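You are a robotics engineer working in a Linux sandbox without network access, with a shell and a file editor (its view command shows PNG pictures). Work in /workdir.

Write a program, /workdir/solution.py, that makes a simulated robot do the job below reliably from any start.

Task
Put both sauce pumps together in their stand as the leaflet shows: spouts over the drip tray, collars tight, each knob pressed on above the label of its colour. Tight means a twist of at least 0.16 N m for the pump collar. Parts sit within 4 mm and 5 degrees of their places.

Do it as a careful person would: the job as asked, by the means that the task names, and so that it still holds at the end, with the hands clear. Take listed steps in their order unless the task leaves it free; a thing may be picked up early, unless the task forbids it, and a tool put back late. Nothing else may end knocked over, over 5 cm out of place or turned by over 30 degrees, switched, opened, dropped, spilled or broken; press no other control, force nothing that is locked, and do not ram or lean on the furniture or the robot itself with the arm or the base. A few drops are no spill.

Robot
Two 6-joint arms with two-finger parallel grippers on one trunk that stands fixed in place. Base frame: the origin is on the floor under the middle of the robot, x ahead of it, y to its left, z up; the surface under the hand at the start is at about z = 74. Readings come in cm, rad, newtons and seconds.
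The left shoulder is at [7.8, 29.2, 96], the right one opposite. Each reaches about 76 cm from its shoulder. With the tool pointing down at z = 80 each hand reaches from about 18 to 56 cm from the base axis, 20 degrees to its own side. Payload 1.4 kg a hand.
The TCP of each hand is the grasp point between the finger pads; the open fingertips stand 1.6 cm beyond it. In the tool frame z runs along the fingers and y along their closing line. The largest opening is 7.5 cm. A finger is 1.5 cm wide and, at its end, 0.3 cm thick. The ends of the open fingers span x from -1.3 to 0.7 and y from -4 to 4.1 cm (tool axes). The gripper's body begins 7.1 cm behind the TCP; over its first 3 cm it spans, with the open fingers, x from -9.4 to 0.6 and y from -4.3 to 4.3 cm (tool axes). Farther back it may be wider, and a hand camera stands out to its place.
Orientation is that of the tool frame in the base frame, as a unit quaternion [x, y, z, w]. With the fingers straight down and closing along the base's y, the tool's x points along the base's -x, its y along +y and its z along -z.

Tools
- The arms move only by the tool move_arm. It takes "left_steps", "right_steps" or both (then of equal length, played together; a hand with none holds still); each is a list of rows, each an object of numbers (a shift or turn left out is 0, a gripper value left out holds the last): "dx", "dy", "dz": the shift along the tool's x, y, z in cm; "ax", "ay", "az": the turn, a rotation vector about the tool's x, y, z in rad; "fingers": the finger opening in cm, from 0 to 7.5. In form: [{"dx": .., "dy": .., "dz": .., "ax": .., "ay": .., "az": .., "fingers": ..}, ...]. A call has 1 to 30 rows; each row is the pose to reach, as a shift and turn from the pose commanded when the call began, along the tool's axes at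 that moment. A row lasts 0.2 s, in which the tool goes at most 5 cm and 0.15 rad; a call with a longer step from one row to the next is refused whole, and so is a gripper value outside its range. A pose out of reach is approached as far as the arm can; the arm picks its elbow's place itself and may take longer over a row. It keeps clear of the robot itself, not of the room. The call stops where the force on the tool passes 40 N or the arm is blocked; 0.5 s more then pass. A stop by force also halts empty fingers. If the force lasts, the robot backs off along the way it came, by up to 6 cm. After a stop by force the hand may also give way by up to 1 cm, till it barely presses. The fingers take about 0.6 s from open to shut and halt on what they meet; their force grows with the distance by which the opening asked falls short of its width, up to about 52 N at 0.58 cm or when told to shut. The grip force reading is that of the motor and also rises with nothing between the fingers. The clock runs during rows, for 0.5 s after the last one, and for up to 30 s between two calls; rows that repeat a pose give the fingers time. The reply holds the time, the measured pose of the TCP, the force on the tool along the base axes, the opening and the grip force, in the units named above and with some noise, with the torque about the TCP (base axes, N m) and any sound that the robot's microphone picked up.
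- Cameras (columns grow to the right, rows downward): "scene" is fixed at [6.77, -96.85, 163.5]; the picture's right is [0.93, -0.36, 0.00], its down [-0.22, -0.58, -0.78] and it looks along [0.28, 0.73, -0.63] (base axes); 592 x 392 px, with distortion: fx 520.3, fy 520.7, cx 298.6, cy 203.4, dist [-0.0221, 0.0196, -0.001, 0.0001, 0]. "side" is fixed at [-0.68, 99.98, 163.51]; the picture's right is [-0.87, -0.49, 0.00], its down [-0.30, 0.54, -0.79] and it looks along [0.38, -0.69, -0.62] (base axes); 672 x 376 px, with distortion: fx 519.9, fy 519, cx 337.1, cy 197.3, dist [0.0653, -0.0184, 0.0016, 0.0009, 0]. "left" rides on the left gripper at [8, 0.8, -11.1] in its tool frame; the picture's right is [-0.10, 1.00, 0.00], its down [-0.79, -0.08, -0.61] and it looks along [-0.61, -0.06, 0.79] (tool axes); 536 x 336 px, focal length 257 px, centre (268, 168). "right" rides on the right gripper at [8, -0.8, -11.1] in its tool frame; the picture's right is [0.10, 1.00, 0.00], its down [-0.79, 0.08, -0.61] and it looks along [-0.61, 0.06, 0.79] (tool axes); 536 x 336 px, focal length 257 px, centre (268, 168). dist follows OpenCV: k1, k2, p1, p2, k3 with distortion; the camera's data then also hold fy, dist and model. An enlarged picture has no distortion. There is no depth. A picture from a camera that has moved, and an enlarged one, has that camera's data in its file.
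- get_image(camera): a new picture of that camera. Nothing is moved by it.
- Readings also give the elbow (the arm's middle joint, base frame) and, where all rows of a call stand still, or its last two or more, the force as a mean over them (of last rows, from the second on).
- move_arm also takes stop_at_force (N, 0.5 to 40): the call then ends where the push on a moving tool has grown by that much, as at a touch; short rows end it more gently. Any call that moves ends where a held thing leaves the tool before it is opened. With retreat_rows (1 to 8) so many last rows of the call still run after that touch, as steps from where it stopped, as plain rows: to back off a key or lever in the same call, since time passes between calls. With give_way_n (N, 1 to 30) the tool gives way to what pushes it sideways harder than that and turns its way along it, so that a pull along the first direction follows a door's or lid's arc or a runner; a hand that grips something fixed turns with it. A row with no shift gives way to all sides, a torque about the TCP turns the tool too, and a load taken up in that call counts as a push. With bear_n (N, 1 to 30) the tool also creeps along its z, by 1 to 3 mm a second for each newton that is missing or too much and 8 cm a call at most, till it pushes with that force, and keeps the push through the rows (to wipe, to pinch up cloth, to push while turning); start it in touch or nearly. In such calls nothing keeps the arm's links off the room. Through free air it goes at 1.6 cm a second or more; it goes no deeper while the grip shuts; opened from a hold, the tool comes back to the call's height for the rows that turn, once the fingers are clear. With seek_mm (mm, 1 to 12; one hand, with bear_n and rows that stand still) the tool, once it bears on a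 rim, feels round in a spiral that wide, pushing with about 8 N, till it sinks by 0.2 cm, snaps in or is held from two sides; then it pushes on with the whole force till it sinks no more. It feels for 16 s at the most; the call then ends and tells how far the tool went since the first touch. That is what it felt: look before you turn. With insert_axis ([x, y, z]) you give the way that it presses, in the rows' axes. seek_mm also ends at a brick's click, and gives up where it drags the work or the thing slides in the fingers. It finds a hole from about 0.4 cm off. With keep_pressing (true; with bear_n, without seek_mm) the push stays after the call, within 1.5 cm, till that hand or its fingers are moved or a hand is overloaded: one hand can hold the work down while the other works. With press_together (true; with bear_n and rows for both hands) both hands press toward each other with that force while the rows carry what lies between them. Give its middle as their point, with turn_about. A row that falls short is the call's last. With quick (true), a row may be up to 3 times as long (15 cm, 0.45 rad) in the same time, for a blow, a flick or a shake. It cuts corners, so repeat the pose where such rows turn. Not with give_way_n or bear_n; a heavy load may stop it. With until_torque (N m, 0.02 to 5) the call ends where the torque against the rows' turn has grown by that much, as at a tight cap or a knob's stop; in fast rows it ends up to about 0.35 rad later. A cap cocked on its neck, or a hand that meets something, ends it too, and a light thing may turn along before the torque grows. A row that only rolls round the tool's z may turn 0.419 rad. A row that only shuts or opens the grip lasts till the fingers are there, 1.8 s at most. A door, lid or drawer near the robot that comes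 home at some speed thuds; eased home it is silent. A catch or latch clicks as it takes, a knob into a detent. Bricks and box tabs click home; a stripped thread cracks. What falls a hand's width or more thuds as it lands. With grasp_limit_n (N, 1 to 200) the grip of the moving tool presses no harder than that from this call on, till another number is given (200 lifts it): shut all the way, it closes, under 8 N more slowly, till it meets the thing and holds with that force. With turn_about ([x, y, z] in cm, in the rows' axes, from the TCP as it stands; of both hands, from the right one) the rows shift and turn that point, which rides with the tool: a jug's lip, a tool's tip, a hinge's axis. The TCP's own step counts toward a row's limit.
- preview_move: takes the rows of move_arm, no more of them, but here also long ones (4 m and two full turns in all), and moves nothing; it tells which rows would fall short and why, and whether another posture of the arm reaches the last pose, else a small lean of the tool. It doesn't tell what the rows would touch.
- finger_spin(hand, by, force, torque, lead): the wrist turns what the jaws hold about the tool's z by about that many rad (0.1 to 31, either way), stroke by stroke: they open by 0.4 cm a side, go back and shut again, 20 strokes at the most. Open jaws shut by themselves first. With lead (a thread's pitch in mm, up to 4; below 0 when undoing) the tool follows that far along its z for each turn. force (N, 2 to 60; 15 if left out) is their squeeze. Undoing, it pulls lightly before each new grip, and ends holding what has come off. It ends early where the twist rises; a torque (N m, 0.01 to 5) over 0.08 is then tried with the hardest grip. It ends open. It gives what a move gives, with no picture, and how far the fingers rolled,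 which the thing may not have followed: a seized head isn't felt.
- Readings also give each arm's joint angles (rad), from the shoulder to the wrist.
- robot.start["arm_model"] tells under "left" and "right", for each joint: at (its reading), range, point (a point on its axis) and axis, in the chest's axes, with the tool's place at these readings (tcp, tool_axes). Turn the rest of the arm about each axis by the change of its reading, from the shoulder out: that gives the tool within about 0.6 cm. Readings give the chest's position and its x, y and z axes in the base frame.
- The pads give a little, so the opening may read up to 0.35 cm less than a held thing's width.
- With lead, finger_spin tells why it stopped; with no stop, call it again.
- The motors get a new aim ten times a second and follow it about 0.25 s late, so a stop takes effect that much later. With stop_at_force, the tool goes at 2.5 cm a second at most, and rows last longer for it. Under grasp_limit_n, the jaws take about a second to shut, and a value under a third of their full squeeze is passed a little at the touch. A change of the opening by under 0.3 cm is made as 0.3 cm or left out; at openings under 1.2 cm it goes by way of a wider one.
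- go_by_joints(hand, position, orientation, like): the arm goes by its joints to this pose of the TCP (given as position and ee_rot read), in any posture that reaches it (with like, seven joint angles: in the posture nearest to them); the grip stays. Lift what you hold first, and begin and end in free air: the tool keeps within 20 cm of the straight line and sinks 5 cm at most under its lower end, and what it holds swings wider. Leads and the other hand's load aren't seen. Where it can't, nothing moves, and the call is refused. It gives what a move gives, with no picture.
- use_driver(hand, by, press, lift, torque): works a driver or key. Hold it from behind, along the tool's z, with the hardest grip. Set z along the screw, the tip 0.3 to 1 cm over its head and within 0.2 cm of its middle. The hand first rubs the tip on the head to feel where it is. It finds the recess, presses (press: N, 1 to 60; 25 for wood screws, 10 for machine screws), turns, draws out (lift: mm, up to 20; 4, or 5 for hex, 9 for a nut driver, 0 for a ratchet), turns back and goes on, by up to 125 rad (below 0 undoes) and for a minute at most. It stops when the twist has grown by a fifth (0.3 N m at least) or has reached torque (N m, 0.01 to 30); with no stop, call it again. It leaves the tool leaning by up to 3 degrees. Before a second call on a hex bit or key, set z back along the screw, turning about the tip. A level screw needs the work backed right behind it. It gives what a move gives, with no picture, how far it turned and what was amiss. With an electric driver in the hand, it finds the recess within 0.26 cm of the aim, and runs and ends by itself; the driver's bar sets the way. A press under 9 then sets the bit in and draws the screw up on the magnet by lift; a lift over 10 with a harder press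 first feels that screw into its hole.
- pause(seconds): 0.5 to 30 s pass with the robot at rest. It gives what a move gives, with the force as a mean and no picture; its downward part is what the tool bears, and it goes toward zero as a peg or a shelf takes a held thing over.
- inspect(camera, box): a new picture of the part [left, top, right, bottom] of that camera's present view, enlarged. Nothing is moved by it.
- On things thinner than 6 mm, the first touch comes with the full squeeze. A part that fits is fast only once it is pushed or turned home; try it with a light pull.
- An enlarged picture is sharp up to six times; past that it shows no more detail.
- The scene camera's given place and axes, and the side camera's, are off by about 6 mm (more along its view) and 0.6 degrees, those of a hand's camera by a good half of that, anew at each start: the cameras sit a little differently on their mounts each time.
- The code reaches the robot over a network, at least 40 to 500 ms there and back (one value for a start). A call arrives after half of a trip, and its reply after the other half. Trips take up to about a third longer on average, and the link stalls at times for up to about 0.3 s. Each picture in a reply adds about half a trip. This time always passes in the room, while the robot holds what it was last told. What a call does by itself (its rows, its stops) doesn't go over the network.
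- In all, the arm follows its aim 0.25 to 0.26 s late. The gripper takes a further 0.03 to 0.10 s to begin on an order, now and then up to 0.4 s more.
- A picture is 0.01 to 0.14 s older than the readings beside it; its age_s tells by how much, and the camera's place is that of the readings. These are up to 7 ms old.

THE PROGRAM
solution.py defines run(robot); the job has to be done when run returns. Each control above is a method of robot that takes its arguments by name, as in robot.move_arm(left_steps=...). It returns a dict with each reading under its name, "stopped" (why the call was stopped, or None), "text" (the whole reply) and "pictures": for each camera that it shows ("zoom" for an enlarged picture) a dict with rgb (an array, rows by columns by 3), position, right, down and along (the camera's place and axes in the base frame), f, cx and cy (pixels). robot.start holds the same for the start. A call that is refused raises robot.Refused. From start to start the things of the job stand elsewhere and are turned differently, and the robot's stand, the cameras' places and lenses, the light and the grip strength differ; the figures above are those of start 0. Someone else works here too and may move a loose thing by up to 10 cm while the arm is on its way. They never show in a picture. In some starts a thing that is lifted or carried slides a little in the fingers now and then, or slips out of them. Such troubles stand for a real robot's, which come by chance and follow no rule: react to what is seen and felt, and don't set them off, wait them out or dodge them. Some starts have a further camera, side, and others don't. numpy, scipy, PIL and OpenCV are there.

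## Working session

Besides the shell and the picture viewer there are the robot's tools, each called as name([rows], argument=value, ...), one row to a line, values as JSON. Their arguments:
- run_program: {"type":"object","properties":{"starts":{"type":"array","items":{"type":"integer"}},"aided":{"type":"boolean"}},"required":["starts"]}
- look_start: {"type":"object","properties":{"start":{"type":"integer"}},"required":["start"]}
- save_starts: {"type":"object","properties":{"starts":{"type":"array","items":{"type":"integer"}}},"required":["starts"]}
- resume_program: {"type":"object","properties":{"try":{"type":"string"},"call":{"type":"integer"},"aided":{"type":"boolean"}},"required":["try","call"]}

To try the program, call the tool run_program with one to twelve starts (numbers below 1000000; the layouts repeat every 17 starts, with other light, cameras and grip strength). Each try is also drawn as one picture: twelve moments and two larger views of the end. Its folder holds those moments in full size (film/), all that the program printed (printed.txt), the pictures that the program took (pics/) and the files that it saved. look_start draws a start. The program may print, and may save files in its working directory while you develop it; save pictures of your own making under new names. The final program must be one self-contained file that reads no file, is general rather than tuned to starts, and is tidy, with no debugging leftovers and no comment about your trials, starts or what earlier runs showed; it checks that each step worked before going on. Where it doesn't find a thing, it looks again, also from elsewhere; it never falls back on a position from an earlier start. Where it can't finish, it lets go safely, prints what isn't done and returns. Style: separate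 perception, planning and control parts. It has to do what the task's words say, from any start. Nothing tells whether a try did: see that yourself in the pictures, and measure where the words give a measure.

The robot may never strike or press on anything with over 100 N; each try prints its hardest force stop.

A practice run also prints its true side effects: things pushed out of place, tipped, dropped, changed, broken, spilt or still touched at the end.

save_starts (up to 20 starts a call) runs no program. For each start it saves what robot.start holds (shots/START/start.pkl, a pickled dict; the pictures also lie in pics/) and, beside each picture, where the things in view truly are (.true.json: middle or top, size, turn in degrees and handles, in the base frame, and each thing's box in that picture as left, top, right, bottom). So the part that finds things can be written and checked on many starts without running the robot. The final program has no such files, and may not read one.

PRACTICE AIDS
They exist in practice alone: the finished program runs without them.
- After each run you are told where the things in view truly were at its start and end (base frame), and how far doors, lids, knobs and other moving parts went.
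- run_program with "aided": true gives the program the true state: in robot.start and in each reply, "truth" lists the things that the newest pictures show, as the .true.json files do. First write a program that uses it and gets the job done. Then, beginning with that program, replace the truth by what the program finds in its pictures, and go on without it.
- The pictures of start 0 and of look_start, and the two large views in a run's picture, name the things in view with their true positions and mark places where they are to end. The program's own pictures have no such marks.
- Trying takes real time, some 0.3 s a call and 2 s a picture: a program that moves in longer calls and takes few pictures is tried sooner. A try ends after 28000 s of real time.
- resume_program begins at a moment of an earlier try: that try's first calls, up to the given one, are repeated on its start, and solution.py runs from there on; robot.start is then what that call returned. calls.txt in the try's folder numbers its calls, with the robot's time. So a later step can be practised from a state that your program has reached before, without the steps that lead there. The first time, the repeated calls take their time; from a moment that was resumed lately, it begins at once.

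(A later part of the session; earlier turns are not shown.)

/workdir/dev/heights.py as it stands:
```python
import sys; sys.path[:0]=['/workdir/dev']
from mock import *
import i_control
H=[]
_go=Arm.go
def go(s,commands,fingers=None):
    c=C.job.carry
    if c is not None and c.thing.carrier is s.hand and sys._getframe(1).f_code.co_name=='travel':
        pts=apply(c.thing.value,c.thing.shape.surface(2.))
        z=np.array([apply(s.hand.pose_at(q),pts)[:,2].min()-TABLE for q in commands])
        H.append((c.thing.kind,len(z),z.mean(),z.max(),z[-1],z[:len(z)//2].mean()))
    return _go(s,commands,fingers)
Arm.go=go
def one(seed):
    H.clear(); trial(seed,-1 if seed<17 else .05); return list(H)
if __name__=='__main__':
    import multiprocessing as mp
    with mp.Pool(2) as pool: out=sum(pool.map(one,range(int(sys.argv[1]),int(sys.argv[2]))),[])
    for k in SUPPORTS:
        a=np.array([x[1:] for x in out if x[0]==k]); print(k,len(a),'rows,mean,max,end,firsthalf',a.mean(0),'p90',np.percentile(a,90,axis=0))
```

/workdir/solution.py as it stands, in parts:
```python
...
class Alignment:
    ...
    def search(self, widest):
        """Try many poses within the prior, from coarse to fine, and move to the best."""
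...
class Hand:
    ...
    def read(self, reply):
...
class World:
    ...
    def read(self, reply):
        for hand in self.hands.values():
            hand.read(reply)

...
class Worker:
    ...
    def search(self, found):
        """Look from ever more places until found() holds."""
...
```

```bash
cd /workdir; cat src/f_world.py
```

```text
from c_parts import *  # build:drop
from e_belief import *  # build:drop

# ---------------------------------------------------------------- perception: the world

HANDS = {"left": 1, "right": -1}
OPEN = 7.5


class Hand:
    """Where a hand truly is, from its readings and the arm's hidden errors.

    The errors are: the place of the base, and for each joint an offset, a sag under load, a gain and some play.
    """

    PLAY = np.array([0.001, 0.0013, 0.0013, 0.001, 0.001, 0.001])
    SIGMAS = np.concatenate([[0.9, 0.6, 0.2, 0.006, 0.01, 0.005], [0.008, 0.008, 0.008, 0.04, 0.035, 0.055],
                             [0, 0.0007, 0.0007, 0.01, 0.01, 0.01], [0.003] * 6, PLAY])

    def __init__(self, belief, name, start):
        self.belief, self.name, self.side = belief, name, HANDS[name]
        self.kinematics = Kinematics(start["arm_model"][name], start["chest position"], start["chest axes"])
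        self.value, self.q, self.opening = np.zeros(30), None, OPEN
        belief.add(self, self.SIGMAS)
        self.read(start)

    def read(self, reply):
        q = np.array(reply[self.name + "_joint angles"], float)[Kinematics.MOVING]
        if self.q is not None:
            kept = np.concatenate([np.ones(24), np.exp(-np.abs(q - self.q) / 0.03)])
            self.value = self.value * kept
            self.belief.redefine(self, self.belief.spread_over(self, np.diag(kept)), self.SIGMAS * np.sqrt(1.00001 - kept ** 2))
        self.q, self.opening, self.known = q, float(reply[self.name + "_opening"]), None
        self.nominal = self.kinematics.forward(q)
        self.rounding = pose(self.nominal[:3, :3].T @ (reply[self.name + "_position"] - self.nominal[:3, 3]))
        self.terms = self.error_terms(q)

    def error_terms(self, q):
        return np.array([np.ones(6), self.kinematics.load(q), q - self.kinematics.at, np.ones(6)])

    def base(self):
        at = pose(self.kinematics.base)
        return nudged(at, self.value[:6]) @ inverse(at)

    def true_joints(self, q, terms):
        return q + (self.value[6:].reshape(4, 6) * terms).sum(0)

    def pose_at(self, q):
        return self.base() @ self.kinematics.forward(self.true_joints(q, self.error_terms(q)))

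    def joints_for(self, T):
        """The readings at which the hand truly has this pose; None if it is too far."""
        true = self.kinematics.inverse(inverse(self.base()) @ T)
        return None if true is None else 2 * true - self.true_joints(true, self.error_terms(true))

    def rough_joints(self, T):
        """As joints_for, but quicker, for planning."""
        true = self.kinematics.inverse(inverse(self.base()) @ T)
        return None if true is None else true - self.value[6:12]

    def solved(self):
        if self.known is None or not np.array_equal(self.known[0], self.value):
            q, base = self.true_joints(self.q, self.terms), self.base()
            points, axes, T = self.kinematics.joints_in_space(q)
            points, axes = apply(base, points), axes @ base[:3, :3].T
            self.known = self.value.copy(), base @ T @ self.rounding, np.vstack([cross(points, axes).T, axes.T]), points
        return self.known[1:]

    @property
    def T(self):
        return self.solved()[0]

    @property
    def shape(self):
        return hand_shape(round(self.opening, 1), self.side, 0.12)

    def nudge(self, change):
        self.value = self.value + change

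    def twist(self):
        joints = self.solved()[1]
        return self.belief.spread_over(self, np.hstack([twist_about(self.kinematics.base)] + [joints * t for t in self.terms]))

    def links(self, q=None):
        """The arm, roughly, in the base frame: as it is, or as it would be at the readings q."""
        T, _, p = self.solved() if q is None else self.kinematics.joints_in_space(q)[::-1]
        wrist, lens = apply(T, self.kinematics.wrist_in_tool), apply(T, LENS + [0.6, 0.8 * self.side, -1.6])
        return Body(Shape([rod(p[0], p[1] + UP, 5, ""), rod(p[1], p[2], 4.5, ""), rod(p[2] + 3 * UP, p[3], 5, ""),
                           rod(p[3], wrist, 4.2, ""), rod(wrist, 2.2 * p[4] - 1.2 * wrist, 3.6, ""),
                           rod(lens, lens + UP, 1.2, "")]), np.eye(4))


class Body:
    def __init__(self, shape, T):
        self.shape, self.T = shape, T


class Thing(Placed):
    def __init__(self, belief, kind, T, sigmas):
        super().__init__(belief, T, sigmas)
        self.kind, self.shape, self.colour = kind, SHAPES[kind], None

    def points(self):
        return apply(self.T, self.shape.surface(2.0))

    def shows_yaw(self):
        return self.shape.period > 0 or abs(self.T[2, 2]) < 0.99


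class Camera(Placed):
    def __init__(self, belief, name, data, hand=None):
        picture = Picture(data)
        self.name, self.f, self.centre, self.size = name, picture.f, picture.centre, picture.size
        if hand is None:
            super().__init__(belief, picture.stated, [0.7] * 3 + [0.009] * 3)
        else:
            self.mount = inverse(hand.nominal @ hand.rounding) @ picture.stated
            super().__init__(belief, self.mount, [0.2] * 3 + [0.005] * 3, hand)
            self.jolt(self.T, [0.15, 0.15, 0.5, 0, 0, 0])

    def frame(self, points=None, most=6.0):
        """The box of the picture that holds these points, or None if they are out of view."""
        if points is None:
            return [0.0, 0.0, *map(float, self.size)]
        local = apply(inverse(self.T), points)
        local = local[local[:, 2] > 2]
        pixels = self.centre + 0.5 + self.f * local[:, :2] / local[:, 2:]
        if np.all((pixels > 0) & (pixels < self.size), axis=1).sum() < 0.25 * len(points):
            return None
        low, high = np.maximum(pixels.min(0), 0), np.minimum(pixels.max(0), self.size)
        half = self.size / 2 * np.clip((1.1 * (high - low) / self.size).max(), 1 / most, 1)
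        middle = np.clip((low + high) / 2, half, self.size - half)
        return [float(v) for v in np.clip(np.concatenate([middle - half, middle + half]), 0, np.tile(self.size, 2))]


class World:
    """All that is known of the scene, kept up to date by fitting it to pictures."""

    def __init__(self, robot):
        self.robot, self.belief = robot, Belief()
        self.hands = {name: Hand(self.belief, name, robot.start) for name in HANDS}
        self.cameras = {name: Camera(self.belief, name, data, self.hands.get(name))
                        for name, data in robot.start["pictures"].items()}
        self.things, self.ground = [], None

    def read(self, reply):
        for hand in self.hands.values():
            hand.read(reply)

    def add(self, kind, T, sigmas):
        self.things.append(Thing(self.belief, kind, T, sigmas))
        return self.things[-1]

    def remove(self, thing, saved=None):
        """Forget a thing; with saved, go back to the belief from before it was added."""
        self.things.remove(thing)
        self.belief.drop(thing)
        if saved is not None:
            self.belief.restore(saved)

    def floor_at(self, point):
        """How high above the table a loose thing stands at this point."""
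        inside = [section_distance(STAND_PLAN, apply(inverse(stand.T), point)[:2]) < 0 for stand in self.of_kind("stand")]
        return STAND_FLOOR if any(inside) else 0.0

    def of_kind(self, *kinds):
        return [thing for thing in self.things if thing.kind in kinds]

    def is_taken(self, shape, T, besides=None):
        """Whether a thing at T would be inside one that is known."""
        points = apply(T, shape.surface(1.5))
        near = [t for t in self.things if t is not besides and np.linalg.norm(t.position - T[:3, 3]) < 2 * (t.shape.radius + shape.radius)]
        return any(t.shape is shape and np.linalg.norm(t.position - T[:3, 3]) < 2
                   or np.mean(t.shape.distance(apply(inverse(t.T), points)) < -0.05) > 0.12 for t in near)

    def blockers(self):
        return self.things + list(self.hands.values()) + [hand.links() for hand in self.hands.values()]

    def share_in_sight(self, thing, views):
        """How much of the thing's outline the best of these views has clear of other things."""
        blockers = [(body.shape, body.T) for body in self.blockers() if body is not thing]
        outlines = [Outline(picture, camera.T, thing.shape, thing.T, blockers) for camera, picture in views.items()]
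        return max((len(outline) / max(outline.unblocked, 1) for outline in outlines), default=0)

    def picture(self, camera, box):
        picture = Picture(self.robot.inspect(camera=camera.name, box=box)["pictures"]["zoom"])
        hand = camera.carrier
        if hand is not None:
            hand.rounding, hand.known = inverse(hand.nominal) @ picture.stated @ inverse(camera.mount), None
        return picture

    def views(self, points, cameras=None):
        """Close pictures of these points, from each camera that has them in view."""
        boxes = {camera: camera.frame(points) for camera in cameras or self.cameras.values()}
        return {camera: self.picture(camera, box) for camera, box in boxes.items() if box is not None}

    def align(self, views, things, widest=200.0):
        alignment = Alignment(self.belief, views, things, self.blockers()).run(widest)
        good = alignment.score > 0.3 and alignment.surprise < 6 + len(views)
        self.note(alignment, good)  # build:drop
        if good:
            alignment.accept()
        else:
            alignment.reject()
            alignment.score, alignment.support = 0.0, dict.fromkeys(alignment.support, 0.0)
        return alignment

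    def fit(self, views, things, widest=200.0):
        """Fit the belief to the views; returns, for each thing in sight, how well its edges were met."""
        return self.align(views, things, widest).support

    def refit(self, views, things, loosen, enough=0.68):
        """Fit things that may have moved; loosen(scale) widens the belief by so many times what is usual.

        A wider guess doubts the arms too, and counts only where it explains the views clearly better.
        """
        before, outcomes = self.belief.save(), []
        for k, scale in enumerate((1, 3, 8)):
            self.belief.restore(before)
            loosen(scale)
            for hand in self.hands.values():
                self.belief.loosen(hand, (scale - 1) * np.concatenate([0.02 * Hand.SIGMAS[:24], 0.5 * Hand.PLAY]))
            alignment = self.align(views, things)
            outcomes.append((alignment.score - 0.05 * k, self.belief.save(), alignment.support))
            if min(alignment.support.values(), default=1) > enough:
                break
        _, after, support = max(outcomes, key=lambda outcome: outcome[0])
        self.belief.restore(after)
        return support

    def note(self, alignment, good):  # build:drop
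        pass  # build:drop

    def find_fingers(self, hand):
        """Fit the hand's camera to its own open fingers."""
        views = self.views(apply(hand.T, [(0, y, z) for y in (-6, 6) for z in (-3.5, 3.5)]), [self.cameras[hand.name]])
        alignment = Alignment(self.belief, views, [Rider(finger_edges(hand.opening), hand)], []).run()
        self.note(alignment, alignment.score > 0.6)  # build:drop
        if alignment.score > 0.6:
            alignment.accept()
        else:
            alignment.reject()


class Rider:
    """A shape that is fixed to a hand."""

    def __init__(self, shape, hand):
        self.shape, self.hand, self.twist = shape, hand, hand.twist

    @property
    def T(self):
        return self.hand.T
```

```bash
cd /workdir; cat src/g_search.py
```

```text
from f_world import *  # build:drop

# ---------------------------------------------------------------- perception: finding things

STOCK = {"stand": 1, "rack": 1, "jar": 2, "tray": 1, "lid": 2, "knob": 2, "collar": 2, "barrel": 2, "plunger": 2}
WIDE = ("jar", "lid", "tray", "rack")


def chroma(rgb):
    logs = np.log(rgb + 8)
    return logs[..., ::2] - logs[..., 1:2]


def ring(radius, z, x=0.0, n=6):
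    return [(x + radius * math.cos(a), radius * math.sin(a), z) for a in np.arange(n) * 2 * math.pi / n]


def lattice(xs, ys, z):
    return [(x, y, z) for x in xs for y in ys]


SPOTS = {
    "stand": {"light": lattice((0, -5, 5), (0, -5.3, 5.3, -9.5, 9.5), 5.5) + lattice((-11,), (-8, 0, 8), 1.1)},
    "rack": {"grey": lattice((0, -1.9, 1.9), (0, -5.5, 5.5, -10.4, 10.4), 3.3)},
    "jar": {"light": lattice((0, -5, 5), (0, -4, 4), 7.9) + lattice((-4.6, 4.6), (-3.6, 3.6), 2)},
    "tray": {"dark": lattice((0, -2, 2), (0, -4.4, 4.4, -8.8, 8.8), 1.5)},
    "lid": {"dark": lattice((0, -5, 5), (0, -4, 4), 1.05), "light": [(-5.5, 0, 5.0), (-7.5, 0, 5.15)]},
    "knob": {"vivid": [(0, 0, 3)] + ring(1.3, 2.6)},
    "collar": {"grey": [(0, 0, 1.5)] + ring(1.7, 2.6) + ring(1.7, 0.6)},
    "barrel": {"dark": [(0, 0, 10.1)], "light": ring(1.4, 10.1, n=8)},
    "plunger": {"light": [(0, 0, z) for z in (9, 5, 7, 11, 13)]},
}
FALLEN_SPOTS = {**SPOTS, "barrel": {"other": [(0, 0, z) for z in (5, 1, 3, 7, 9.5)]}}


class Pattern:
    """How a thing in one rest pose shows from anywhere above: some edges, and some spots of known tone."""

    def __init__(self, kind, rest):
        shape = SHAPES[kind]
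        self.kind, self.rest = kind, rest
        points, tangents = (np.vstack(part) for part in zip(*shape.creases))
        eyes = apply(inverse(rest), ring(120, 200, n=5))
        shown = np.flatnonzero(sum(~shape.hides(eye, points) for eye in eyes) >= 4)
        shown = shown[::1 + len(shown) // (90 if shape.period else 40)]
        edges = [(points[k], tangents[k], 0) for k in shown]
        for solid in shape.solids if shape.period == 0 else ():
            for s in (np.arange(0.5, solid.z1 - solid.z0, 1.0) if "s" in solid.lines else ()):
                edges += [((0, 0, solid.z0 + s), UP, side * solid.low[4]) for side in (-1, 1)]
        points, tangents, self.offsets = (np.array(part, float) for part in zip(*edges))
        self.points, self.tangents = apply(rest, points), tangents @ rest[:3, :3].T
        self.spots = {tone: apply(rest, points) for tone, points in (FALLEN_SPOTS if tilt_of(rest) else SPOTS)[kind].items()}
        cloud = apply(rest, shape.surface(1.0))
        low, high = np.percentile(cloud[:, :2], 2, axis=0) - 1.3, np.percentile(cloud[:, :2], 98, axis=0) + 1.3
        around = section_ring(rect(low[0], high[0], low[1], high[1], 2.0), 0.2 * max(high - low))
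        self.around = np.column_stack([around, np.full(len(around), 0.6 * cloud[:, 2].max())])[::1 + len(around) // 16]
        period = shape.period if abs(rest[2, 2]) > 0.99 else 2 * math.pi
        extent = np.hypot(*self.points[:, :2].T).max()
        self.step = 0.6 if period else 0.35
        self.yaws = np.linspace(0, period, 1 + int(period * extent / 0.9), endpoint=False)


class Sight:
    """A picture from a known place, with the tone of each pixel."""

    def __init__(self, world, camera, picture):
        self.world, self.camera, self.picture = world, camera, picture
        self.arms = [Body(hand.shape, hand.T) for hand in world.hands.values()] + [hand.links() for hand in world.hands.values()]
        self.colour, light = chroma(picture.smooth), picture.smooth.mean(2)
        cells = world.ground.table_samples()
        u, v = self.pixels(cells[self.shown(cells, self.arms + world.things)]).T
        self.tones = None
        if len(u) > 40:
            samples = self.colour[v, u]
            crowd = (np.linalg.norm(samples[:, None] - samples[::5], axis=2) < 0.12).sum(1)
            usual = samples[np.argmax(crowd * np.minimum(np.linalg.norm(samples, axis=1), 0.35) ** 2)]
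            ramp = lambda value, low, high: np.clip((value - low) / (high - low), 0, 1)
            table = ramp(np.linalg.norm(self.colour - usual, axis=2), *np.array([0.55, 0.35]) * max(np.linalg.norm(usual), 0.2))
            light = light / np.average(light[v, u], weights=table[v, u] + 1e-6)
            vivid = ramp(np.linalg.norm(self.colour, axis=2), 0.45, 0.8)
            self.tones = {"table": table, "other": 1 - table, "vivid": (1 - table) * vivid,
                          "grey": (1 - table) * ramp(light, 1.7, 1.3) * (1 - vivid),
                          "dark": (1 - 0.7 * table) * ramp(light, 1.15, 0.85) * (1 - vivid * (1 - table)),
                          "light": (1 - table) * ramp(light, 0.7, 1.2) * (1 - vivid)}
            solid = cv2.erode((table > 0.5).astype(np.uint8), np.ones((7, 7)))
            self.hull = cv2.dilate(cv2.fillConvexPoly(solid, cv2.convexHull(cv2.findNonZero(solid)), 1), np.ones((25, 25)))

    def pixels(self, points):
        pixels = np.rint(self.picture.pixels(apply(inverse(self.camera.T), points)))
        return np.clip(pixels, 0, self.picture.size - 1).astype(int)

    def shown(self, points, blockers):
        local = apply(inverse(self.camera.T), points)
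        shown = self.picture.inside(self.picture.pixels(local)) & (local[:, 2] > 2)
        for body in blockers:
            into = inverse(body.T)
            shown[shown] = ~body.shape.hides(apply(into, self.camera.position), apply(into, points[shown]))
        return shown

    def tone_at(self, tone, local):
        pixels = self.picture.pixels(local).astype(np.float32)
        return cv2.remap(self.tones[tone], pixels[..., 0], pixels[..., 1], cv2.INTER_NEAREST)

    def scores(self, pattern, places, yaw):
        """How well the pattern fits at each of the places, by its tones and then by its edges."""
        turn = self.camera.T[:3, :3].T @ rot((0, 0, yaw))
        origins = apply(inverse(self.camera.T), places).astype(np.float32)[:, None]
        tones = [self.tone_at(tone, origins + (spots @ turn.T).astype(np.float32)).mean(1) for tone, spots in pattern.spots.items()]
        tone = np.average(tones, axis=0, weights=[len(spots) for spots in pattern.spots.values()])
        bare = self.tone_at("table", origins + (pattern.around @ turn.T).astype(np.float32)).mean(1)
        scores, likely = np.zeros(len(places)), np.argsort(-tone - 0.6 * bare)[:max(150, 6000 // len(pattern.yaws))]
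        likely = likely[tone[likely] > 0.4]
        local, t = origins[likely] + pattern.points @ turn.T, pattern.tangents @ turn.T
        along = t[:, :2] - local[..., :2] * t[:, 2:] / local[..., 2:]
        normals = unit(along[..., ::-1] * [-1, 1])
        pixels = self.picture.pixels(local) + normals * (self.picture.f * pattern.offsets / local[..., 2])[..., None]
        if len(likely):
            spread = 2 if self.picture.f / np.median(local[..., 2]) < 11 else 4
            scores[likely] = self.picture.edge_score(pixels, normals, spread).mean(1) + 0.3 * tone[likely] + 0.15 * bare[likely]
        return scores

    def candidates(self, pattern, places, most):
        """The likeliest poses of a thing at some of these places, with their scores."""
        u, v = self.pixels(places).T
        places = places[self.hull[v, u] > 0]
        tone, spots = next(iter(pattern.spots.items()))
        middles = places + [0, 0, spots[0][2]]
        u, v = self.pixels(middles).T
        likely = cv2.dilate(self.tones[tone], np.ones((5, 5)))[v, u] > 0.4
        places = places[likely][self.shown(middles[likely], self.arms)][:30000]
        if not len(places):
            return []
        scores = np.array([self.scores(pattern, places, yaw) for yaw in pattern.yaws])
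        found = []
        for _ in range(6 * most):
            j, k = np.unravel_index(scores.argmax(), scores.shape)
            if len(found) == most or scores[j, k] < 0.4:
                break
            T = flat_pose(*places[k], pattern.yaws[j]) @ pattern.rest
            if not self.world.is_taken(SHAPES[pattern.kind], T):
                found.append((float(scores[j, k]), T))
            scores[:, np.linalg.norm(places - places[k], axis=1) < (3 if len(pattern.yaws) > 1 else 1.5)] = 0
        return found

    def shows_table_at(self, points):
        u, v = self.pixels(points[self.shown(points, [])]).T
        return self.tones is not None and self.tones["table"][v, u].sum() > 0.7 * len(points)

    def colour_of(self, frame, points, blockers=()):
        """The summed chroma of the vivid ones among these points of frame."""
        points = apply(frame, points)
        u, v = self.pixels(points[self.shown(points, blockers)]).T
        return self.tones["vivid"][v, u] @ self.colour[v, u]


@functools.lru_cache(maxsize=None)
def patterns_of(kind):
    """The pattern of a thing that stands upright, then those of one that has fallen."""
    return [Pattern(kind, rest) for rest in [pose((0, 0, RACK_FLOOR if kind == "plunger" else 0)), *FALLEN.get(kind, ())]]


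class Ground:
    """The table in cells: where it is bare, and how high unknown things on it may be."""

    CELL, CORNER, CELLS = 0.5, np.array([5.0, -80.0]), np.array([200, 320])
    LEVELS = np.array([0, 1.5, 3, 4.5, 6, 8, 11, 15, 20, 28])

    def __init__(self):
        index = np.indices(self.CELLS).reshape(2, -1).T
        self.points = np.column_stack([self.CORNER + (index + 0.5) * self.CELL, np.full(len(index), TABLE)])
        self.ceiling, self.covered = np.full(len(index), self.LEVELS[-1]), []
        self.bare, self.heights = np.zeros(self.CELLS, bool), np.zeros(self.CELLS, np.float32)

    def table_samples(self):
        """Points at which the bare table has been seen or, at first, is to be expected."""
        seen = self.points[self.ceiling == 0]
        if len(seen) < 3000:
            return np.array(lattice(np.arange(32, 72, 1.5), np.arange(-40, 41, 1.5), TABLE))
        return seen[::1 + len(seen) // 2000]

    def places(self, step, on=(), reach=0.5):
        """Where a thing may rest: on the table, or on top of those of these things that are within its reach."""
        places = np.stack(np.meshgrid(np.arange(18, 92, step), np.arange(-62, 62, step), [TABLE]), -1).reshape(-1, 3)
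        cells = lambda points: tuple(np.clip(((points[:, :2] - self.CORNER) / self.CELL).astype(int), 0, self.CELLS - 1).T)
        tops = np.full(self.CELLS, TABLE)
        for thing in on:
            points = apply(thing.T, thing.shape.surface(0.4))
            np.maximum.at(tops, cells(points), points[:, 2])
        places[:, 2] = cv2.dilate(tops, np.ones((1 + 2 * int(reach / self.CELL),) * 2))[cells(places)]
        return places[places[:, 2] > TABLE + 0.8] if on else places

    def carve(self, sight):
        """Where the table shows, the line of sight to it is free."""
        eye, table = sight.camera.position, cv2.erode(sight.tones["table"], np.ones((3, 3)))
        for level in self.LEVELS[:-1]:
            index = np.flatnonzero((self.ceiling > level) & (unit(eye - self.points - level * UP)[:, 2] > 0.42))
            index = index[sight.shown(self.points[index] + level * UP, [] if level else sight.arms)]
            u, v = sight.pixels(self.points[index] + level * UP).T
            self.ceiling[index[table[v, u] > 0.6]] = level
            if level == 0:
                self.covered.append((eye, index[sight.tones["table"][v, u] < 0.3]))

    def explain(self, things):
        """What covers the table and is none of these things is an obstacle."""
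        grid = lambda flags: flags.reshape(self.CELLS).astype(np.uint8)
        kernel = lambda n: cv2.getStructuringElement(cv2.MORPH_ELLIPSE, (n, n))
        bare = cv2.morphologyEx(grid(self.ceiling == 0), cv2.MORPH_OPEN, kernel(5))
        top = cv2.fillConvexPoly(bare.copy(), cv2.convexHull(cv2.findNonZero(bare)), 1).ravel() > 0
        strange = np.zeros(len(self.points), bool)
        for k, (eye, index) in enumerate(self.covered):
            index, hidden = index[top[index] & (self.ceiling[index] > 0)], np.zeros(len(self.points), bool)
            for thing in things:
                into = inverse(thing.T)
                hidden[index] |= thing.shape.hides(apply(into, eye), apply(into, self.points[index]))
            index = index[cv2.dilate(grid(hidden), kernel(7)).ravel()[index] == 0]
            self.covered[k], strange[index] = (eye, index), True
        strange = cv2.morphologyEx(grid(strange), cv2.MORPH_OPEN, kernel(5))
        self.heights = (strange * (TABLE + self.ceiling.reshape(self.CELLS))).astype(np.float32)
        self.bare = cv2.morphologyEx(grid(top) & (strange == 0), cv2.MORPH_OPEN, kernel(5)) > 0


class Finder:
    """Searches pictures for the things that the world still lacks, and reads the labels."""

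    def __init__(self, world):
        self.world, self.labels = world, {1: np.zeros(2), -1: np.zeros(2)}
        self.strays, self.merits, world.ground = {}, {}, Ground()

    def missing(self):
        return [kind for kind, count in STOCK.items() if len(self.world.of_kind(kind)) < count]

    def unseen(self):
        """The kinds of which a thing has never been found."""
        known = [thing.kind for thing in (*self.world.things, *self.strays)]
        return [kind for kind, count in STOCK.items() if known.count(kind) < count]

    def labels_read(self):
        return min(map(np.linalg.norm, self.labels.values())) > 8 and unit(self.labels[1]) @ unit(self.labels[-1]) < 0.85

    def sight(self, camera, points=None):
        box = camera.frame(points)
        if box is None:
            return None
        picture = self.world.picture(camera, box)
        if self.world.things:
            self.world.fit({camera: picture}, self.world.things)
        sight = Sight(self.world, camera, picture)
        return sight if sight.tones else None

    def survey(self, camera, points=None):
        sight = self.sight(camera, points)
        if sight is None:
            return
        for stray in list(self.strays):
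            self.trace(sight, stray)
        for kind in self.unseen():
            pattern = patterns_of(kind)[0]
            for score, T in sight.candidates(pattern, self.world.ground.places(pattern.step), STOCK[kind] + 1):
                if score > 0.64 and kind in self.unseen():
                    self.confirm(sight, kind, T, score)
        self.read_labels(sight)
        self.world.ground.carve(sight)

    def confirm(self, sight, kind, T, score):
        """Try an upright candidate on an enlarged picture, and keep it if it holds."""
        world, camera, shape = self.world, sight.camera, SHAPES[kind]
        if world.is_taken(shape, T):
            return
        saved = world.belief.save()
        thing = world.add(kind, shifted(T, world.floor_at(T[:3, 3]) * UP), [3, 3, 0.02, 0.002, 0.002, 0.08 * bool(shape.period)])
        rough, fine = world.fit({camera: sight.picture}, [thing], 5.0).get(thing, 0), 0
        if rough > 0.5 and not world.is_taken(shape, thing.T, thing):
            views = world.views(thing.points(), [camera])
            fine = world.fit(views, [thing], 8.0).get(thing, 0) * min(1.0, world.share_in_sight(thing, views) / 0.4)
        self.verdict(kind, thing, score, rough, fine)  # build:drop
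        if fine > 0.6:
            thing.colour = unit(sight.colour_of(thing.T, SPOTS["knob"]["vivid"])) if kind == "knob" else None
            self.keep_better(thing, fine)
        else:
            world.remove(thing, saved)

    def keep_better(self, thing, merit):
        """Of two wide things that were found at one place, only one can be true."""
        self.merits[thing] = merit
        for other in self.world.of_kind(*WIDE) if thing.kind in WIDE else ():
            if other is not thing and gap(other.T, thing.T)[0] < 4.5:
                return self.world.remove(min(thing, other, key=lambda found: self.merits.get(found, 1)))

    def lose(self, thing, *guesses):
        """Forget where a thing is, but for some guesses; from now on it is looked for in any pose."""
        self.strays[thing] = [*guesses, thing.T]
        self.world.remove(thing)

    def stray_poses(self, sight, stray):
        """Where the picture suggests that a stray thing is, best first."""
        ground, last = self.world.ground, self.strays[stray][-1][:3, 3]
        reach, found = 0.8 * np.abs(stray.shape.surface(1.0)[:, 1]).max(), []
        for pattern in patterns_of(stray.kind):
            layers = [ground.places(pattern.step)] + [ground.places(pattern.step, self.world.things, r) for r in (0.5, reach)]
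            found += sight.candidates(pattern, layers[0], 2) + sight.candidates(pattern, np.vstack(layers[1:]), 2)
        ranked = [(score - 0.003 * np.linalg.norm((T[:3, 3] - last)[:2]), T) for score, T in found]
        return [(score, T) for score, T in sorted(ranked, key=lambda pair: -pair[0])[:5] if score > 0.5]

    def trace(self, sight, stray):
        """Try the likely poses of a stray thing from all cameras, and keep the best if it holds."""
        world, shape = self.world, stray.shape
        guesses, self.strays[stray] = self.strays[stray][:-1], self.strays[stray][-1:]
        poses = [(1.0, T) for T in guesses] + self.stray_poses(sight, stray)
        saved, pictures, best = world.belief.save(), [], (0.62, None, None)
        for score, T in poses:
            thing = world.add(stray.kind, T, [0.02, 0.02, 0.02, 0.002, 0.002, 0.002])
            views = next((views for at, views in pictures if gap(at, T)[0] < 0.3 * shape.radius + 1), None)
            if views is None:
                views = world.views(np.vstack([thing.points() + shift for shift in (-1.5, 1.5)]))
                pictures.append((T, views))
            loosen = lambda scale: thing.jolt(pose(apply(T, shape.middle)), [0.5 + 0.1 * scale] * 2 + [0.2 * scale - 0.15]
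                                              + [0.03 * scale - 0.025] * 2 + [0.1])
            support = world.refit(views, [thing], loosen, 0.75).get(thing, 0)
            merit = support * min(1.0, world.share_in_sight(thing, views) / (0.5 if score < 1 else 0.1))
            merit *= thing.points()[:, 2].min() > TABLE - 0.6 and not world.is_taken(shape, thing.T, thing)
            self.verdict(stray.kind, thing, score, support, merit)  # build:drop
            best = max(best, (merit, thing.T, views), key=lambda option: option[0])
            world.remove(thing, saved)
        if best[1] is not None:
            thing = world.add(stray.kind, best[1], [0.3, 0.3, 0.15, 0.02, 0.02, 0.02])
            world.fit(best[2], [thing], 4.0)
            thing.colour = stray.colour
            del self.strays[stray]

    def verdict(self, *what):  # build:drop
        pass  # build:drop

    def read_labels(self, sight):
        for stand in self.world.of_kind("stand"):
            for side in self.labels:
                heights = np.linspace(*LABEL_Z, 6)[1:-1]
                spots = [(STAND_FRONT - 0.1, side * BAY_Y + y, z) for y in np.linspace(-3.5, 3.5, 12) for z in heights]
                self.labels[side] += sight.colour_of(stand.T, spots, self.world.things + sight.arms)
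```

```bash
cd /workdir; cat > dev/unused.py <<'E'
import ast,collections,re,sys
src=open('/workdir/solution.py').read(); tree=ast.parse(src)
defs=[]
for n in ast.walk(tree):
    if isinstance(n,(ast.FunctionDef,ast.ClassDef)): defs.append((n.name,n.lineno))
    if isinstance(n,ast.Import): defs+= [((a.asname or a.name),n.lineno) for a in n.names]
    if isinstance(n,ast.ImportFrom): defs+= [((a.asname or a.name),n.lineno) for a in n.names]
    if isinstance(n,ast.Attribute) and isinstance(n.ctx,ast.Store): defs.append((n.attr,n.lineno))
for body in [tree.body]+[c.body for c in tree.body if isinstance(c,ast.ClassDef)]:
    for n in body:
        if isinstance(n,ast.Assign):
            for t in n.targets:
                defs+=[(x.id,n.lineno) for x in ast.walk(t) if isinstance(x,ast.Name)]
loads=collections.Counter()
for n in ast.walk(tree):
    if isinstance(n,ast.Name) and isinstance(n.ctx,ast.Load): loads[n.id]+=1
    if isinstance(n,ast.Attribute) and isinstance(n.ctx,ast.Load): loads[n.attr]+=1
print('unused:',sorted({(d,l) for d,l in defs if not loads[d] and not d.startswith('__')}))
for f in ast.walk(tree):
    if isinstance(f,ast.FunctionDef):
        st={x.id for x in ast.walk(f) if isinstance(x,ast.Name) and isinstance(x.ctx,ast.Store)}|{a.arg for a in f.args.args}
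        ld={x.id for x in ast.walk(f) if isinstance(x,ast.Name) and isinstance(x.ctx,ast.Load)}
        u=st-ld-{'_','self'}
        if u: print(f.name,f.lineno,u)
print('long lines',[(i+1,len(l)) for i,l in enumerate(src.split('\n')) if len(l)>135])
print([l for l in src.split('\n') if re.search(r'print\(|open\(|pickle|truth|debug|TODO|trial|\brun \d',l)])
E
python3 dev/unused.py; head -20 solution.py; cat src/d_vision.py | head -150
```

```text
unused: [('all_runs', 603), ('forget', 705), ('jacobian', 134), ('least_squares', 8)]
confirm 1407 {'score'}
long lines [(1067, 139), (2290, 138), (2706, 138)]
['            print(f"The hands could not be drawn back: {further}.")', '        print(f"Stopped: {trouble}. Not done: {\', \'.join(self.open_steps) or \'the last check\'}.")', '        print("Both pumps are put together.")']
import contextlib
import functools
import itertools
import math

import cv2
import numpy as np
from scipy.optimize import least_squares
from scipy.spatial.transform import Rotation


# ---------------------------------------------------------------- geometry (cm, rad)

UP = np.array([0.0, 0.0, 1.0])
NEXT, LAST = np.array([1, 2, 0]), np.array([2, 0, 1])


def unit(v):
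    v = np.asarray(v, float)
    return v / np.maximum(np.linalg.norm(v, axis=-1, keepdims=True), 1e-12)
from b_shapes import *  # build:drop

# ---------------------------------------------------------------- perception: pictures and edges

DIRECTIONS = 8


class Picture:
    """An undistorted picture with its lens, and the edges in it."""

    def __init__(self, data):
        self.rgb = np.asarray(data["rgb"])
        self.f = float(data["f"])
        self.centre = np.array([data["cx"] - 0.5, data["cy"] - 0.5])
        self.size = np.array(self.rgb.shape[1::-1])
        u, _, vt = np.linalg.svd(np.column_stack([data["right"], data["down"], data["along"]]))
        self.stated = pose(data["position"], u @ vt)
        self.smooth = cv2.GaussianBlur(self.rgb.astype(np.float32), (0, 0), 0.8)
        dx, dy = (cv2.Sobel(self.smooth, cv2.CV_32F, *order, scale=1 / 8) for order in ((1, 0), (0, 1)))
        self.tensor = [(a * b).mean(2) for a, b in ((dx, dx), (dx, dy), (dy, dy))]
        self.grain = 0.6 + 1.5 * float(np.sqrt(np.percentile((self.tensor[0] + self.tensor[2])[::3, ::3], 30)))
        self.maps = {}

    def pixels(self, local):
        return self.centre + self.f * local[..., :2] / np.maximum(local[..., 2:], 1e-3)

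    def inside(self, pixels, border=2):
        return np.all((pixels > border) & (pixels < self.size - 1 - border), axis=-1)

    def strength(self, slope):
        """Edge slope on a scale from 0 to 1, so that faint edges count nearly as much as strong ones."""
        return slope ** 2 / (slope ** 2 + (2 * self.grain) ** 2)

    def edge_map(self, spread):
        """For each direction, how much each pixel lies on an edge across it, less what is usual nearby."""
        if spread not in self.maps:
            if 0 not in self.maps:
                self.maps[0] = self.thin_edges()
            layers = self.maps[0]
            if spread:
                near = cv2.getStructuringElement(cv2.MORPH_ELLIPSE, (2 * spread - 1,) * 2)
                layers = [cv2.GaussianBlur(cv2.dilate(layer, near), (0, 0), 0.7 * spread) for layer in layers]
                layers = [layer - 0.7 * cv2.blur(layer, (8 * spread + 13,) * 2) for layer in layers]
            self.maps[spread] = np.array(layers)
        return self.maps[spread]

    def thin_edges(self):
        xx, xy, yy = self.tensor
        angle = 0.5 * np.arctan2(2 * xy, xx - yy)
        slope = np.sqrt(np.hypot(xx - yy, 2 * xy))
        u, v = np.meshgrid(*(np.arange(n, dtype=np.float32) for n in self.size))
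        du, dv = np.cos(angle), np.sin(angle)
        crest = slope >= np.maximum(*(cv2.remap(slope, u + s * du, v + s * dv, cv2.INTER_LINEAR) for s in (-1, 1)))
        value = cv2.dilate(crest.astype(np.float32), np.ones((2, 2), np.uint8)) * self.strength(slope)
        return np.array([value * np.clip(3 * np.cos(2 * angle - 2 * k * math.pi / DIRECTIONS) - 1.8, 0, 1)
                         for k in range(DIRECTIONS)], np.float32)

    def edge_score(self, pixels, normals, spread):
        """The edge map's value at these pixels; 0 outside the picture."""
        direction = np.rint(np.arctan2(normals[..., 1], normals[..., 0]) * DIRECTIONS / math.pi).astype(int) % DIRECTIONS
        u, v = (np.rint(pixels[..., k]).astype(int) for k in (0, 1))
        ok = (u >= 0) & (u < self.size[0]) & (v >= 0) & (v < self.size[1])
        return self.edge_map(spread)[direction, v * ok, u * ok] * ok

    def nearest_edges(self, pixels, normals, room, reach):
        """How far along each normal, within its room, the likeliest edge lies, and how strong it is."""
        steps = np.arange(-math.ceil(2 * reach) - 2, math.ceil(2 * reach) + 2.1, 0.5)
        along = np.stack([-normals[:, 1], normals[:, 0]], 1)
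        profile = 0
        for side in (-1.2, 0, 1.2):
            at = ((pixels + side * along)[:, None] + steps[:, None] * normals[:, None]).astype(np.float32)
            profile = profile + cv2.remap(self.smooth, at[..., 0], at[..., 1], cv2.INTER_LINEAR,
                                          borderMode=cv2.BORDER_REPLICATE) / 3
        slope = np.sqrt(((profile[:, 3:] - profile[:, :-3]) ** 2).mean(2)) / 1.5
        before, here, after = slope[:, :-2], slope[:, 1:-1], slope[:, 2:]
        offset = (steps[1:-4] + 0.75) + 0.25 * (after - before) / np.maximum(2 * here - before - after, 1e-6)
        allowed = (offset > -room[:, :1]) & (offset < room[:, 1:])
        strength = self.strength(here) * ((here >= before) & (here > after) & allowed)
        best = np.argmax(strength * here ** 0.25 * np.exp(-0.5 * np.minimum((offset / reach) ** 2, 50)), axis=1)
        rows = np.arange(len(best))
        strength = strength[rows, best]
        return np.where(strength > 0, offset[rows, best], 0), strength


class Outline:
    """The edges of one thing that a camera can see."""

    def __init__(self, picture, camera, shape, place, blockers=(), spacing=3.0):
        self.picture = picture
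        eye = apply(inverse(place), camera[:3, 3])
        self.points, self.tangents, self.runs, self.spacing = shape.outline(eye)
        self.project(inverse(camera) @ place)
        self.all_runs = len(self.points)
        self.index = np.arange(len(self.points))
        self.keep(picture.inside(self.pixels) & (self.local[:, 2] > 2) & (self.length > 0.15))
        cells = np.column_stack([self.runs, np.floor(self.pixels / spacing)]).astype(np.int64) @ [1 << 24, 1 << 12, 1]
        self.keep(np.sort(np.unique(cells, return_index=True)[1]))
        self.keep(~shape.hides(eye, self.points))
        self.unblocked = len(self.points)
        for other, where in blockers:
            if len(self.points):
                into = inverse(where)
                self.keep(~other.hides(apply(into, camera[:3, 3]), apply(into @ place, self.points)))
        self.gaps = self.gaps_to_neighbours(spacing)

    def gaps_to_neighbours(self, least):
        """Pixels to the next edge that runs alongside, against and with each normal."""
        (u, v), (nu, nv) = self.pixels.T.astype(np.float32), self.normals.T.astype(np.float32)
        du, dv = u - u[:, None], v - v[:, None]
        parallel = nu * nu[:, None] + nv * nv[:, None]
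        alongside = (np.abs(parallel) > 0.8) & (self.runs != self.runs[:, None])
        parallel = np.where(alongside, parallel, 1)
        across = (du * nu + dv * nv) / parallel
        span = np.maximum(least, 0.6 * self.spacing * self.length * self.picture.f / self.local[:, 2])
        alongside &= np.abs((dv * nu[:, None] - du * nv[:, None]) / parallel) < span
        alongside &= np.abs(across) > 0.4
        return np.column_stack([np.where(alongside & (s * across > 0), s * across, 99).min(1, initial=99) for s in (-1, 1)])

    def match(self, reach):
        """Offsets to the picture's edges, their strength, and the doubt from edges too close to tell apart."""
        offset, strength = self.picture.nearest_edges(self.pixels, self.normals, np.maximum(0.55 * self.gaps, 1.0), reach)
        crowding = self.gaps.min(1)
        return offset, strength, np.where(crowding < 4, 0.5 * np.minimum(crowding, 4.5 - crowding), 0)

    def __len__(self):
        return len(self.points)

    def keep(self, which):
        for name in ("points", "tangents", "runs", "spacing", "local", "pixels", "normals", "length", "index"):
            setattr(self, name, getattr(self, name)[which])

    def project(self, into_camera):
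        self.local = apply(into_camera, self.points)
        self.pixels = self.picture.pixels(self.local)
        t = self.tangents @ into_camera[:3, :3].T
        along = t[:, :2] - self.local[:, :2] * t[:, 2:] / np.maximum(self.local[:, 2:], 1e-3)
        self.length = np.hypot(along[:, 0], along[:, 1])
        self.normals = np.stack([-along[:, 1], along[:, 0]], 1) / np.maximum(self.length, 1e-9)[:, None]

    def motion(self, camera):
        """Pixels moved (points, 2, 6) per twist of the thing, given about the base frame's origin."""
        x, y, z = self.local.T
        lens = np.stack([np.stack([1 / z, 0 * z, -x / z ** 2], 1), np.stack([0 * z, 1 / z, -y / z ** 2], 1)], 1)
        shift = self.picture.f * lens @ camera[:3, :3].T
        return np.concatenate([shift, cross(apply(camera, self.local)[:, None], shift)], 2)
```

```bash
cd /workdir; cat src/e_belief.py; grep -n "jacobian\|least_squares\|\.forget(\|all_runs\|\.index\b" src/*.py dev/dbg.py dev/mock.py dev/aid.py | cut -c1-160; sed -n '1067p;2290p;2706p' solution.py
```

```text
from d_vision import *  # build:drop

# ---------------------------------------------------------------- perception: the joint estimate


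def twist_about(origin, axes=np.eye(3)):
    """From a shift and a turn about origin (along axes) to a twist about the base frame's origin."""
    lever = cross(origin, axes.T).T
    return np.block([[axes, lever], [np.zeros((3, 3)), axes]])


def nudged(T, change):
    return pose(T[:3, 3] + change[:3], rot(change[3:]) @ T[:3, :3])


class Belief:
    """One Gaussian over all that is uncertain: things, cameras and the arms' hidden errors.

    A member has a value and a method nudge(change); its error has a slot in the covariance.
    """

    def __init__(self):
        self.slots, self.cov = {}, np.zeros((0, 0))
        self.random = np.random.default_rng(0)

    def add(self, member, sigmas):
        n, m = len(self.cov), len(sigmas)
        self.slots[member] = slice(n, n + m)
        self.cov = np.pad(self.cov, (0, m))
        self.loosen(member, sigmas)

    def drop(self, member):
        slot = self.slots.pop(member)
        size = slot.stop - slot.start
        self.cov = np.delete(np.delete(self.cov, slot, 0), slot, 1)
        self.slots = {m: s if s.start < slot.start else slice(s.start - size, s.stop - size) for m, s in self.slots.items()}

    def loosen(self, member, sigmas):
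        slot = self.slots[member]
        self.cov[slot, slot] += np.diag(np.square(sigmas))

    def redefine(self, member, matrix, sigmas):
        """The member's error becomes matrix times the present errors, plus fresh noise."""
        slot = self.slots[member]
        rows = matrix @ self.cov
        self.cov[slot, :], self.cov[:, slot] = rows, rows.T
        self.cov[slot, slot] = rows @ matrix.T
        self.loosen(member, sigmas)

    def forget(self, member, sigmas):
        self.redefine(member, np.zeros((len(sigmas), len(self.cov))), sigmas)

    def spread_over(self, member, block):
        matrix = np.zeros((len(block), len(self.cov)))
        matrix[:, self.slots[member]] = block
        return matrix

    def save(self):
        return {member: member.value.copy() for member in self.slots}, self.cov.copy()

    def restore(self, saved, change=None):
        values, cov = saved
        self.cov = cov.copy()
        for member, slot in self.slots.items():
            member.value = values[member].copy()
            if change is not None and change[slot].any():
                member.nudge(change[slot])

    def measure(self, matrix, residual, sigmas):
        """Take in that matrix times the errors was found to be residual."""
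        gain = np.linalg.solve(matrix @ self.cov @ matrix.T + np.diag(np.square(sigmas)), matrix @ self.cov).T
        self.restore(self.save(), gain @ residual)
        self.cov -= gain @ matrix @ self.cov
        self.cov = (self.cov + self.cov.T) / 2


class Placed:
    """Something with an uncertain pose, in the base frame or in that of a carrier."""

    def __init__(self, belief, T, sigmas, carrier=None):
        self.belief, self.value, self.carrier = belief, T.copy(), carrier
        belief.add(self, sigmas)

    @property
    def T(self):
        return self.value if self.carrier is None else self.carrier.T @ self.value

    @property
    def position(self):
        return self.T[:3, 3]

    def nudge(self, change):
        self.value = nudged(self.value, change)

    def twist(self):
        """How the errors in the belief move it."""
        if self.carrier is None:
            return self.belief.spread_over(self, twist_about(self.position))
        return self.carrier.twist() + self.belief.spread_over(self, twist_about(self.position, self.carrier.T[:3, :3]))

    def jolt(self, frame, sigmas):
        """It may have shifted along, and turned about, the axes of frame."""
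        slot, axes = self.belief.slots[self], np.eye(3) if self.carrier is None else self.carrier.T[:3, :3]
        root = np.linalg.solve(twist_about(self.position, axes), twist_about(frame[:3, 3], frame[:3, :3])) * sigmas
        self.belief.cov[slot, slot] += root @ root.T

    def motion_in(self, other, frame):
        """How the errors move it against another member (None: the room), along and about the axes of frame."""
        twist = self.twist() if other is None else self.twist() - other.twist()
        return np.linalg.solve(twist_about(frame[:3, 3], frame[:3, :3]), twist)

    def doubt(self, other, frame):
        motion = self.motion_in(other, frame)
        return np.sqrt(np.maximum(((motion @ self.belief.cov) * motion).sum(1), 0))

    def hand_to(self, carrier, sigmas):
        """Let it ride with another carrier (None: the room) from where it is now."""
        T, twist = self.T, self.twist()
        frame = np.eye(4) if carrier is None else carrier.T
        if carrier is not None:
            twist = twist - carrier.twist()
        self.value, self.carrier = inverse(frame) @ T, carrier
        self.belief.redefine(self, np.linalg.solve(twist_about(T[:3, 3], frame[:3, :3]), twist), sigmas)


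class Alignment:
    """Fits the belief to the edges of some things in several views (a picture for each camera) at once."""

    MODEL_ERROR = 0.025
    SPREADS = (16, 8, 4, 2, 1)

    def __init__(self, belief, views, things, blockers):
        self.belief, self.views, self.blockers = belief, views, blockers
        self.things = list(things)
        self.prior = belief.save()
        self.change = np.zeros(len(belief.cov))
        self.trace()
        self.met, self.support, self.surprise, self.score = {}, {}, 0.0, 0.0

    def trace(self):
        around = [(b, b.shape, b.T) for b in self.blockers]
        traced = {(camera, t): Outline(picture, camera.T, t.shape, t.T, [(s, T) for b, s, T in around if b is not t])
                  for camera, picture in self.views.items() for t in self.things}
        self.outlines = {key: outline for key, outline in traced.items() if len(outline) >= 6}

    def move_to(self, change):
        self.change = change
        self.belief.restore(self.prior, change)
        for (camera, thing), outline in self.outlines.items():
            outline.project(inverse(camera.T) @ thing.T)

    def samples(self, root):
        """For each view: its picture, and some edge points with their normals and their motion along root."""
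        for camera, picture in self.views.items():
            parts = [(o.pixels, o.normals, o.motion(camera.T) @ ((thing.twist() - camera.twist()) @ root))
                     for (seen_by, thing), o in self.outlines.items() if seen_by is camera]
            if parts:
                pixels, normals, motion = map(np.concatenate, zip(*parts))
                chosen = np.sort(self.belief.random.permutation(len(pixels))[:220 if len(self.views) == 1 else 130])
                yield picture, pixels[chosen], normals[chosen], motion[chosen].reshape(-1, root.shape[1])

    def search(self, widest):
        """Try many poses within the prior, from coarse to fine, and move to the best."""
        values, vectors = np.linalg.eigh(self.prior[1])
        root = vectors[:, values > 1e-12] * np.sqrt(values[values > 1e-12])
        samples = list(self.samples(root))
        motion = np.vstack([sample[-1] for sample in samples])
        squares, modes = np.linalg.eigh(2 * motion.T @ motion / len(motion))
        count = min(8, int((squares > 0.5).sum()))
        if count == 0:
            return 0.0
        sizes, modes = np.sqrt(squares[::-1][:count]), modes.T[::-1][:count]
        here = modes @ np.linalg.lstsq(root, self.change, rcond=None)[0]
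        best, width = np.zeros((1, count)), np.minimum(1.5, widest / sizes)
        for spread in [s for s in self.SPREADS if s <= max(1, min(widest, sizes[0]) / 2)] + [1]:
            tries = best[self.belief.random.integers(len(best), size=900)]
            tries = np.vstack([best, tries + width * self.belief.random.normal(size=tries.shape)])
            score = -0.25 * ((tries + here) ** 2).sum(1)
            for picture, pixels, normals, motion in samples:
                moved = pixels + (tries @ (modes @ motion.T)).reshape(len(tries), -1, 2)
                score += 40 * min(1.0, len(pixels) / 120) ** 0.5 * picture.edge_score(moved, normals, spread).mean(1)
            best = self.distinct(tries[np.argsort(-score)[:80]], sizes / spread)
            width = np.minimum(0.7, 0.6 * spread / sizes)
        self.move_to(self.change + root @ modes.T @ best[0])
        return float(np.linalg.norm(best[0] * sizes))

    @staticmethod
    def distinct(ranked, scale, most=6):
        kept = [ranked[0]]
        for candidate in ranked[1:]:
            if len(kept) < most and np.linalg.norm((np.array(kept) - candidate) * scale, axis=1).min() > 1.0:
                kept.append(candidate)
        return np.array(kept)

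    def step(self, reach):
        """One robust Gauss-Newton step towards the nearest edges."""
        n = len(self.change)
        information, pull = np.zeros((n, n)), np.zeros(n)
        for (camera, thing), outline in self.outlines.items():
            offset, strength, doubt = outline.match(reach)
            scale, twist = outline.picture.f / outline.local[:, 2], thing.twist() - camera.twist()
            tolerance = np.maximum(0.7 * reach, 1.5 * self.MODEL_ERROR * scale)
            trust = strength / (1 + (offset / tolerance) ** 2) ** 2
            company = np.bincount(outline.runs, trust)[outline.runs]
            weight = trust / (0.3 + company * (0.04 + doubt ** 2 + (self.MODEL_ERROR * scale) ** 2))
            rows = np.einsum("ni,nij->nj", outline.normals, outline.motion(camera.T))
            information += twist.T @ ((rows.T * weight) @ rows) @ twist
            pull += twist.T @ (rows.T @ (weight * offset))
            self.met[camera, thing] = float(np.mean(strength * (np.abs(offset) < np.maximum(1.2, 0.05 * scale))))
        cov = self.prior[1]
        blend_in = np.linalg.inv(np.eye(n) + information @ cov)
        dual = blend_in @ (pull + information @ self.change)
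        self.move_to(cov @ dual)
        self.surprise = math.sqrt(max(0.0, dual @ self.change))
        self.posterior = (cov @ blend_in + blend_in.T @ cov) / 2

    def share_met(self, things):
        """What share of these things' edges the pictures bear out."""
        keys = [key for key in self.met if key[1] in things]
        return float(np.average([self.met[key] for key in keys], weights=[len(self.outlines[key]) ** 0.7 for key in keys]))

    def run(self, widest=200.0):
        for _ in range(2):
            moved = self.search(widest) if self.outlines else 0
            if moved > 3:
                self.trace()
            if moved < 10:
                break
            widest = 0.25 * moved + 2
        if self.outlines:
            for reach in (3.0, 2.0, 1.5, 1.2, 1.2):
                self.step(reach)
            self.support = {thing: self.share_met([thing]) for _, thing in self.met}
            self.score = self.share_met(self.things)
        return self

    def accept(self):
        self.belief.cov = self.posterior

    def reject(self):
        self.belief.restore(self.prior)
src/a_geometry.py:8:from scipy.optimize import least_squares
src/a_geometry.py:134:    def jacobian(self, q):
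src/d_vision.py:93:        self.all_runs = len(self.points)
src/d_vision.py:94:        self.index = np.arange(len(self.points))
        near = [t for t in self.things if t is not besides and np.linalg.norm(t.position - T[:3, 3]) < 2 * (t.shape.radius + shape.radius)]
                self.arms[hand].travel(pose((x, y * hand.side, z), tool_rotation(math.radians(heading * hand.side), math.radians(pitch))))
            self.lid.value = inverse(self.lid.carrier.T) @ flat_pose(*apply(moved, at)[:2], at[2], yaw_of(moved)) @ pose(-at) @ self.lid.T
```

```bash
cd /workdir; cp -r src /tmp/src_049; grep -n "hand_to(\|\.links(\|\.doubt(\|confirm(" src/*.py dev/dbg.py dev/mock.py dev/aid.py dev/drops.py dev/cover.py dev/heights.py | cut -c1-170; cat dev/edit.py
```

```text
src/e_belief.py:116:    def hand_to(self, carrier, sigmas):
src/f_world.py:177:        return self.things + list(self.hands.values()) + [hand.links() for hand in self.hands.values()]
src/g_search.py:68:        self.arms = [Body(hand.shape, hand.T) for hand in world.hands.values()] + [hand.links() for hand in world.hands.values()]
src/g_search.py:260:                    self.confirm(sight, kind, T, score)
src/g_search.py:264:    def confirm(self, sight, kind, T, score):
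src/j_skills.py:224:        thing.hand_to(hand, np.zeros(6))
src/j_skills.py:266:        self.worker.log("lined up", TR, self.off_seat()[:3, 3], 10 * self.thing.doubt(self.socket.support, self.thing.T)[:3])  # build:drop
src/j_skills.py:321:        self.thing.hand_to(self.socket.support, np.zeros(6))
src/j_skills.py:450:        self.collar.hand_to(self.lid, np.zeros(6))
src/k_job.py:169:            thing.hand_to(support, np.zeros(6))
dev/mock.py:20:def hand_to(s,carrier,sigmas=None):
dev/mock.py:88:    t=C.target; T=t.T; t.hand_to(s.hand); C.touch=s.world.of_kind('stand')*bool(s.world.floor_at(t.position)); _sweep(s,poses,force); t.hand_to(None); C.pu
def edit(p,*pairs):
    p='/workdir/'+p; s=open(p).read()
    for a,b in pairs:
        if isinstance(a,tuple):
            i=s.index(a[0]); j=s.index(a[1],i) if a[1] else len(s); s=s[:i]+b+s[j:]
        else:
            assert s.count(a)==1,(s.count(a),a); s=s.replace(a,b)
    open(p,'w').write(s)
```

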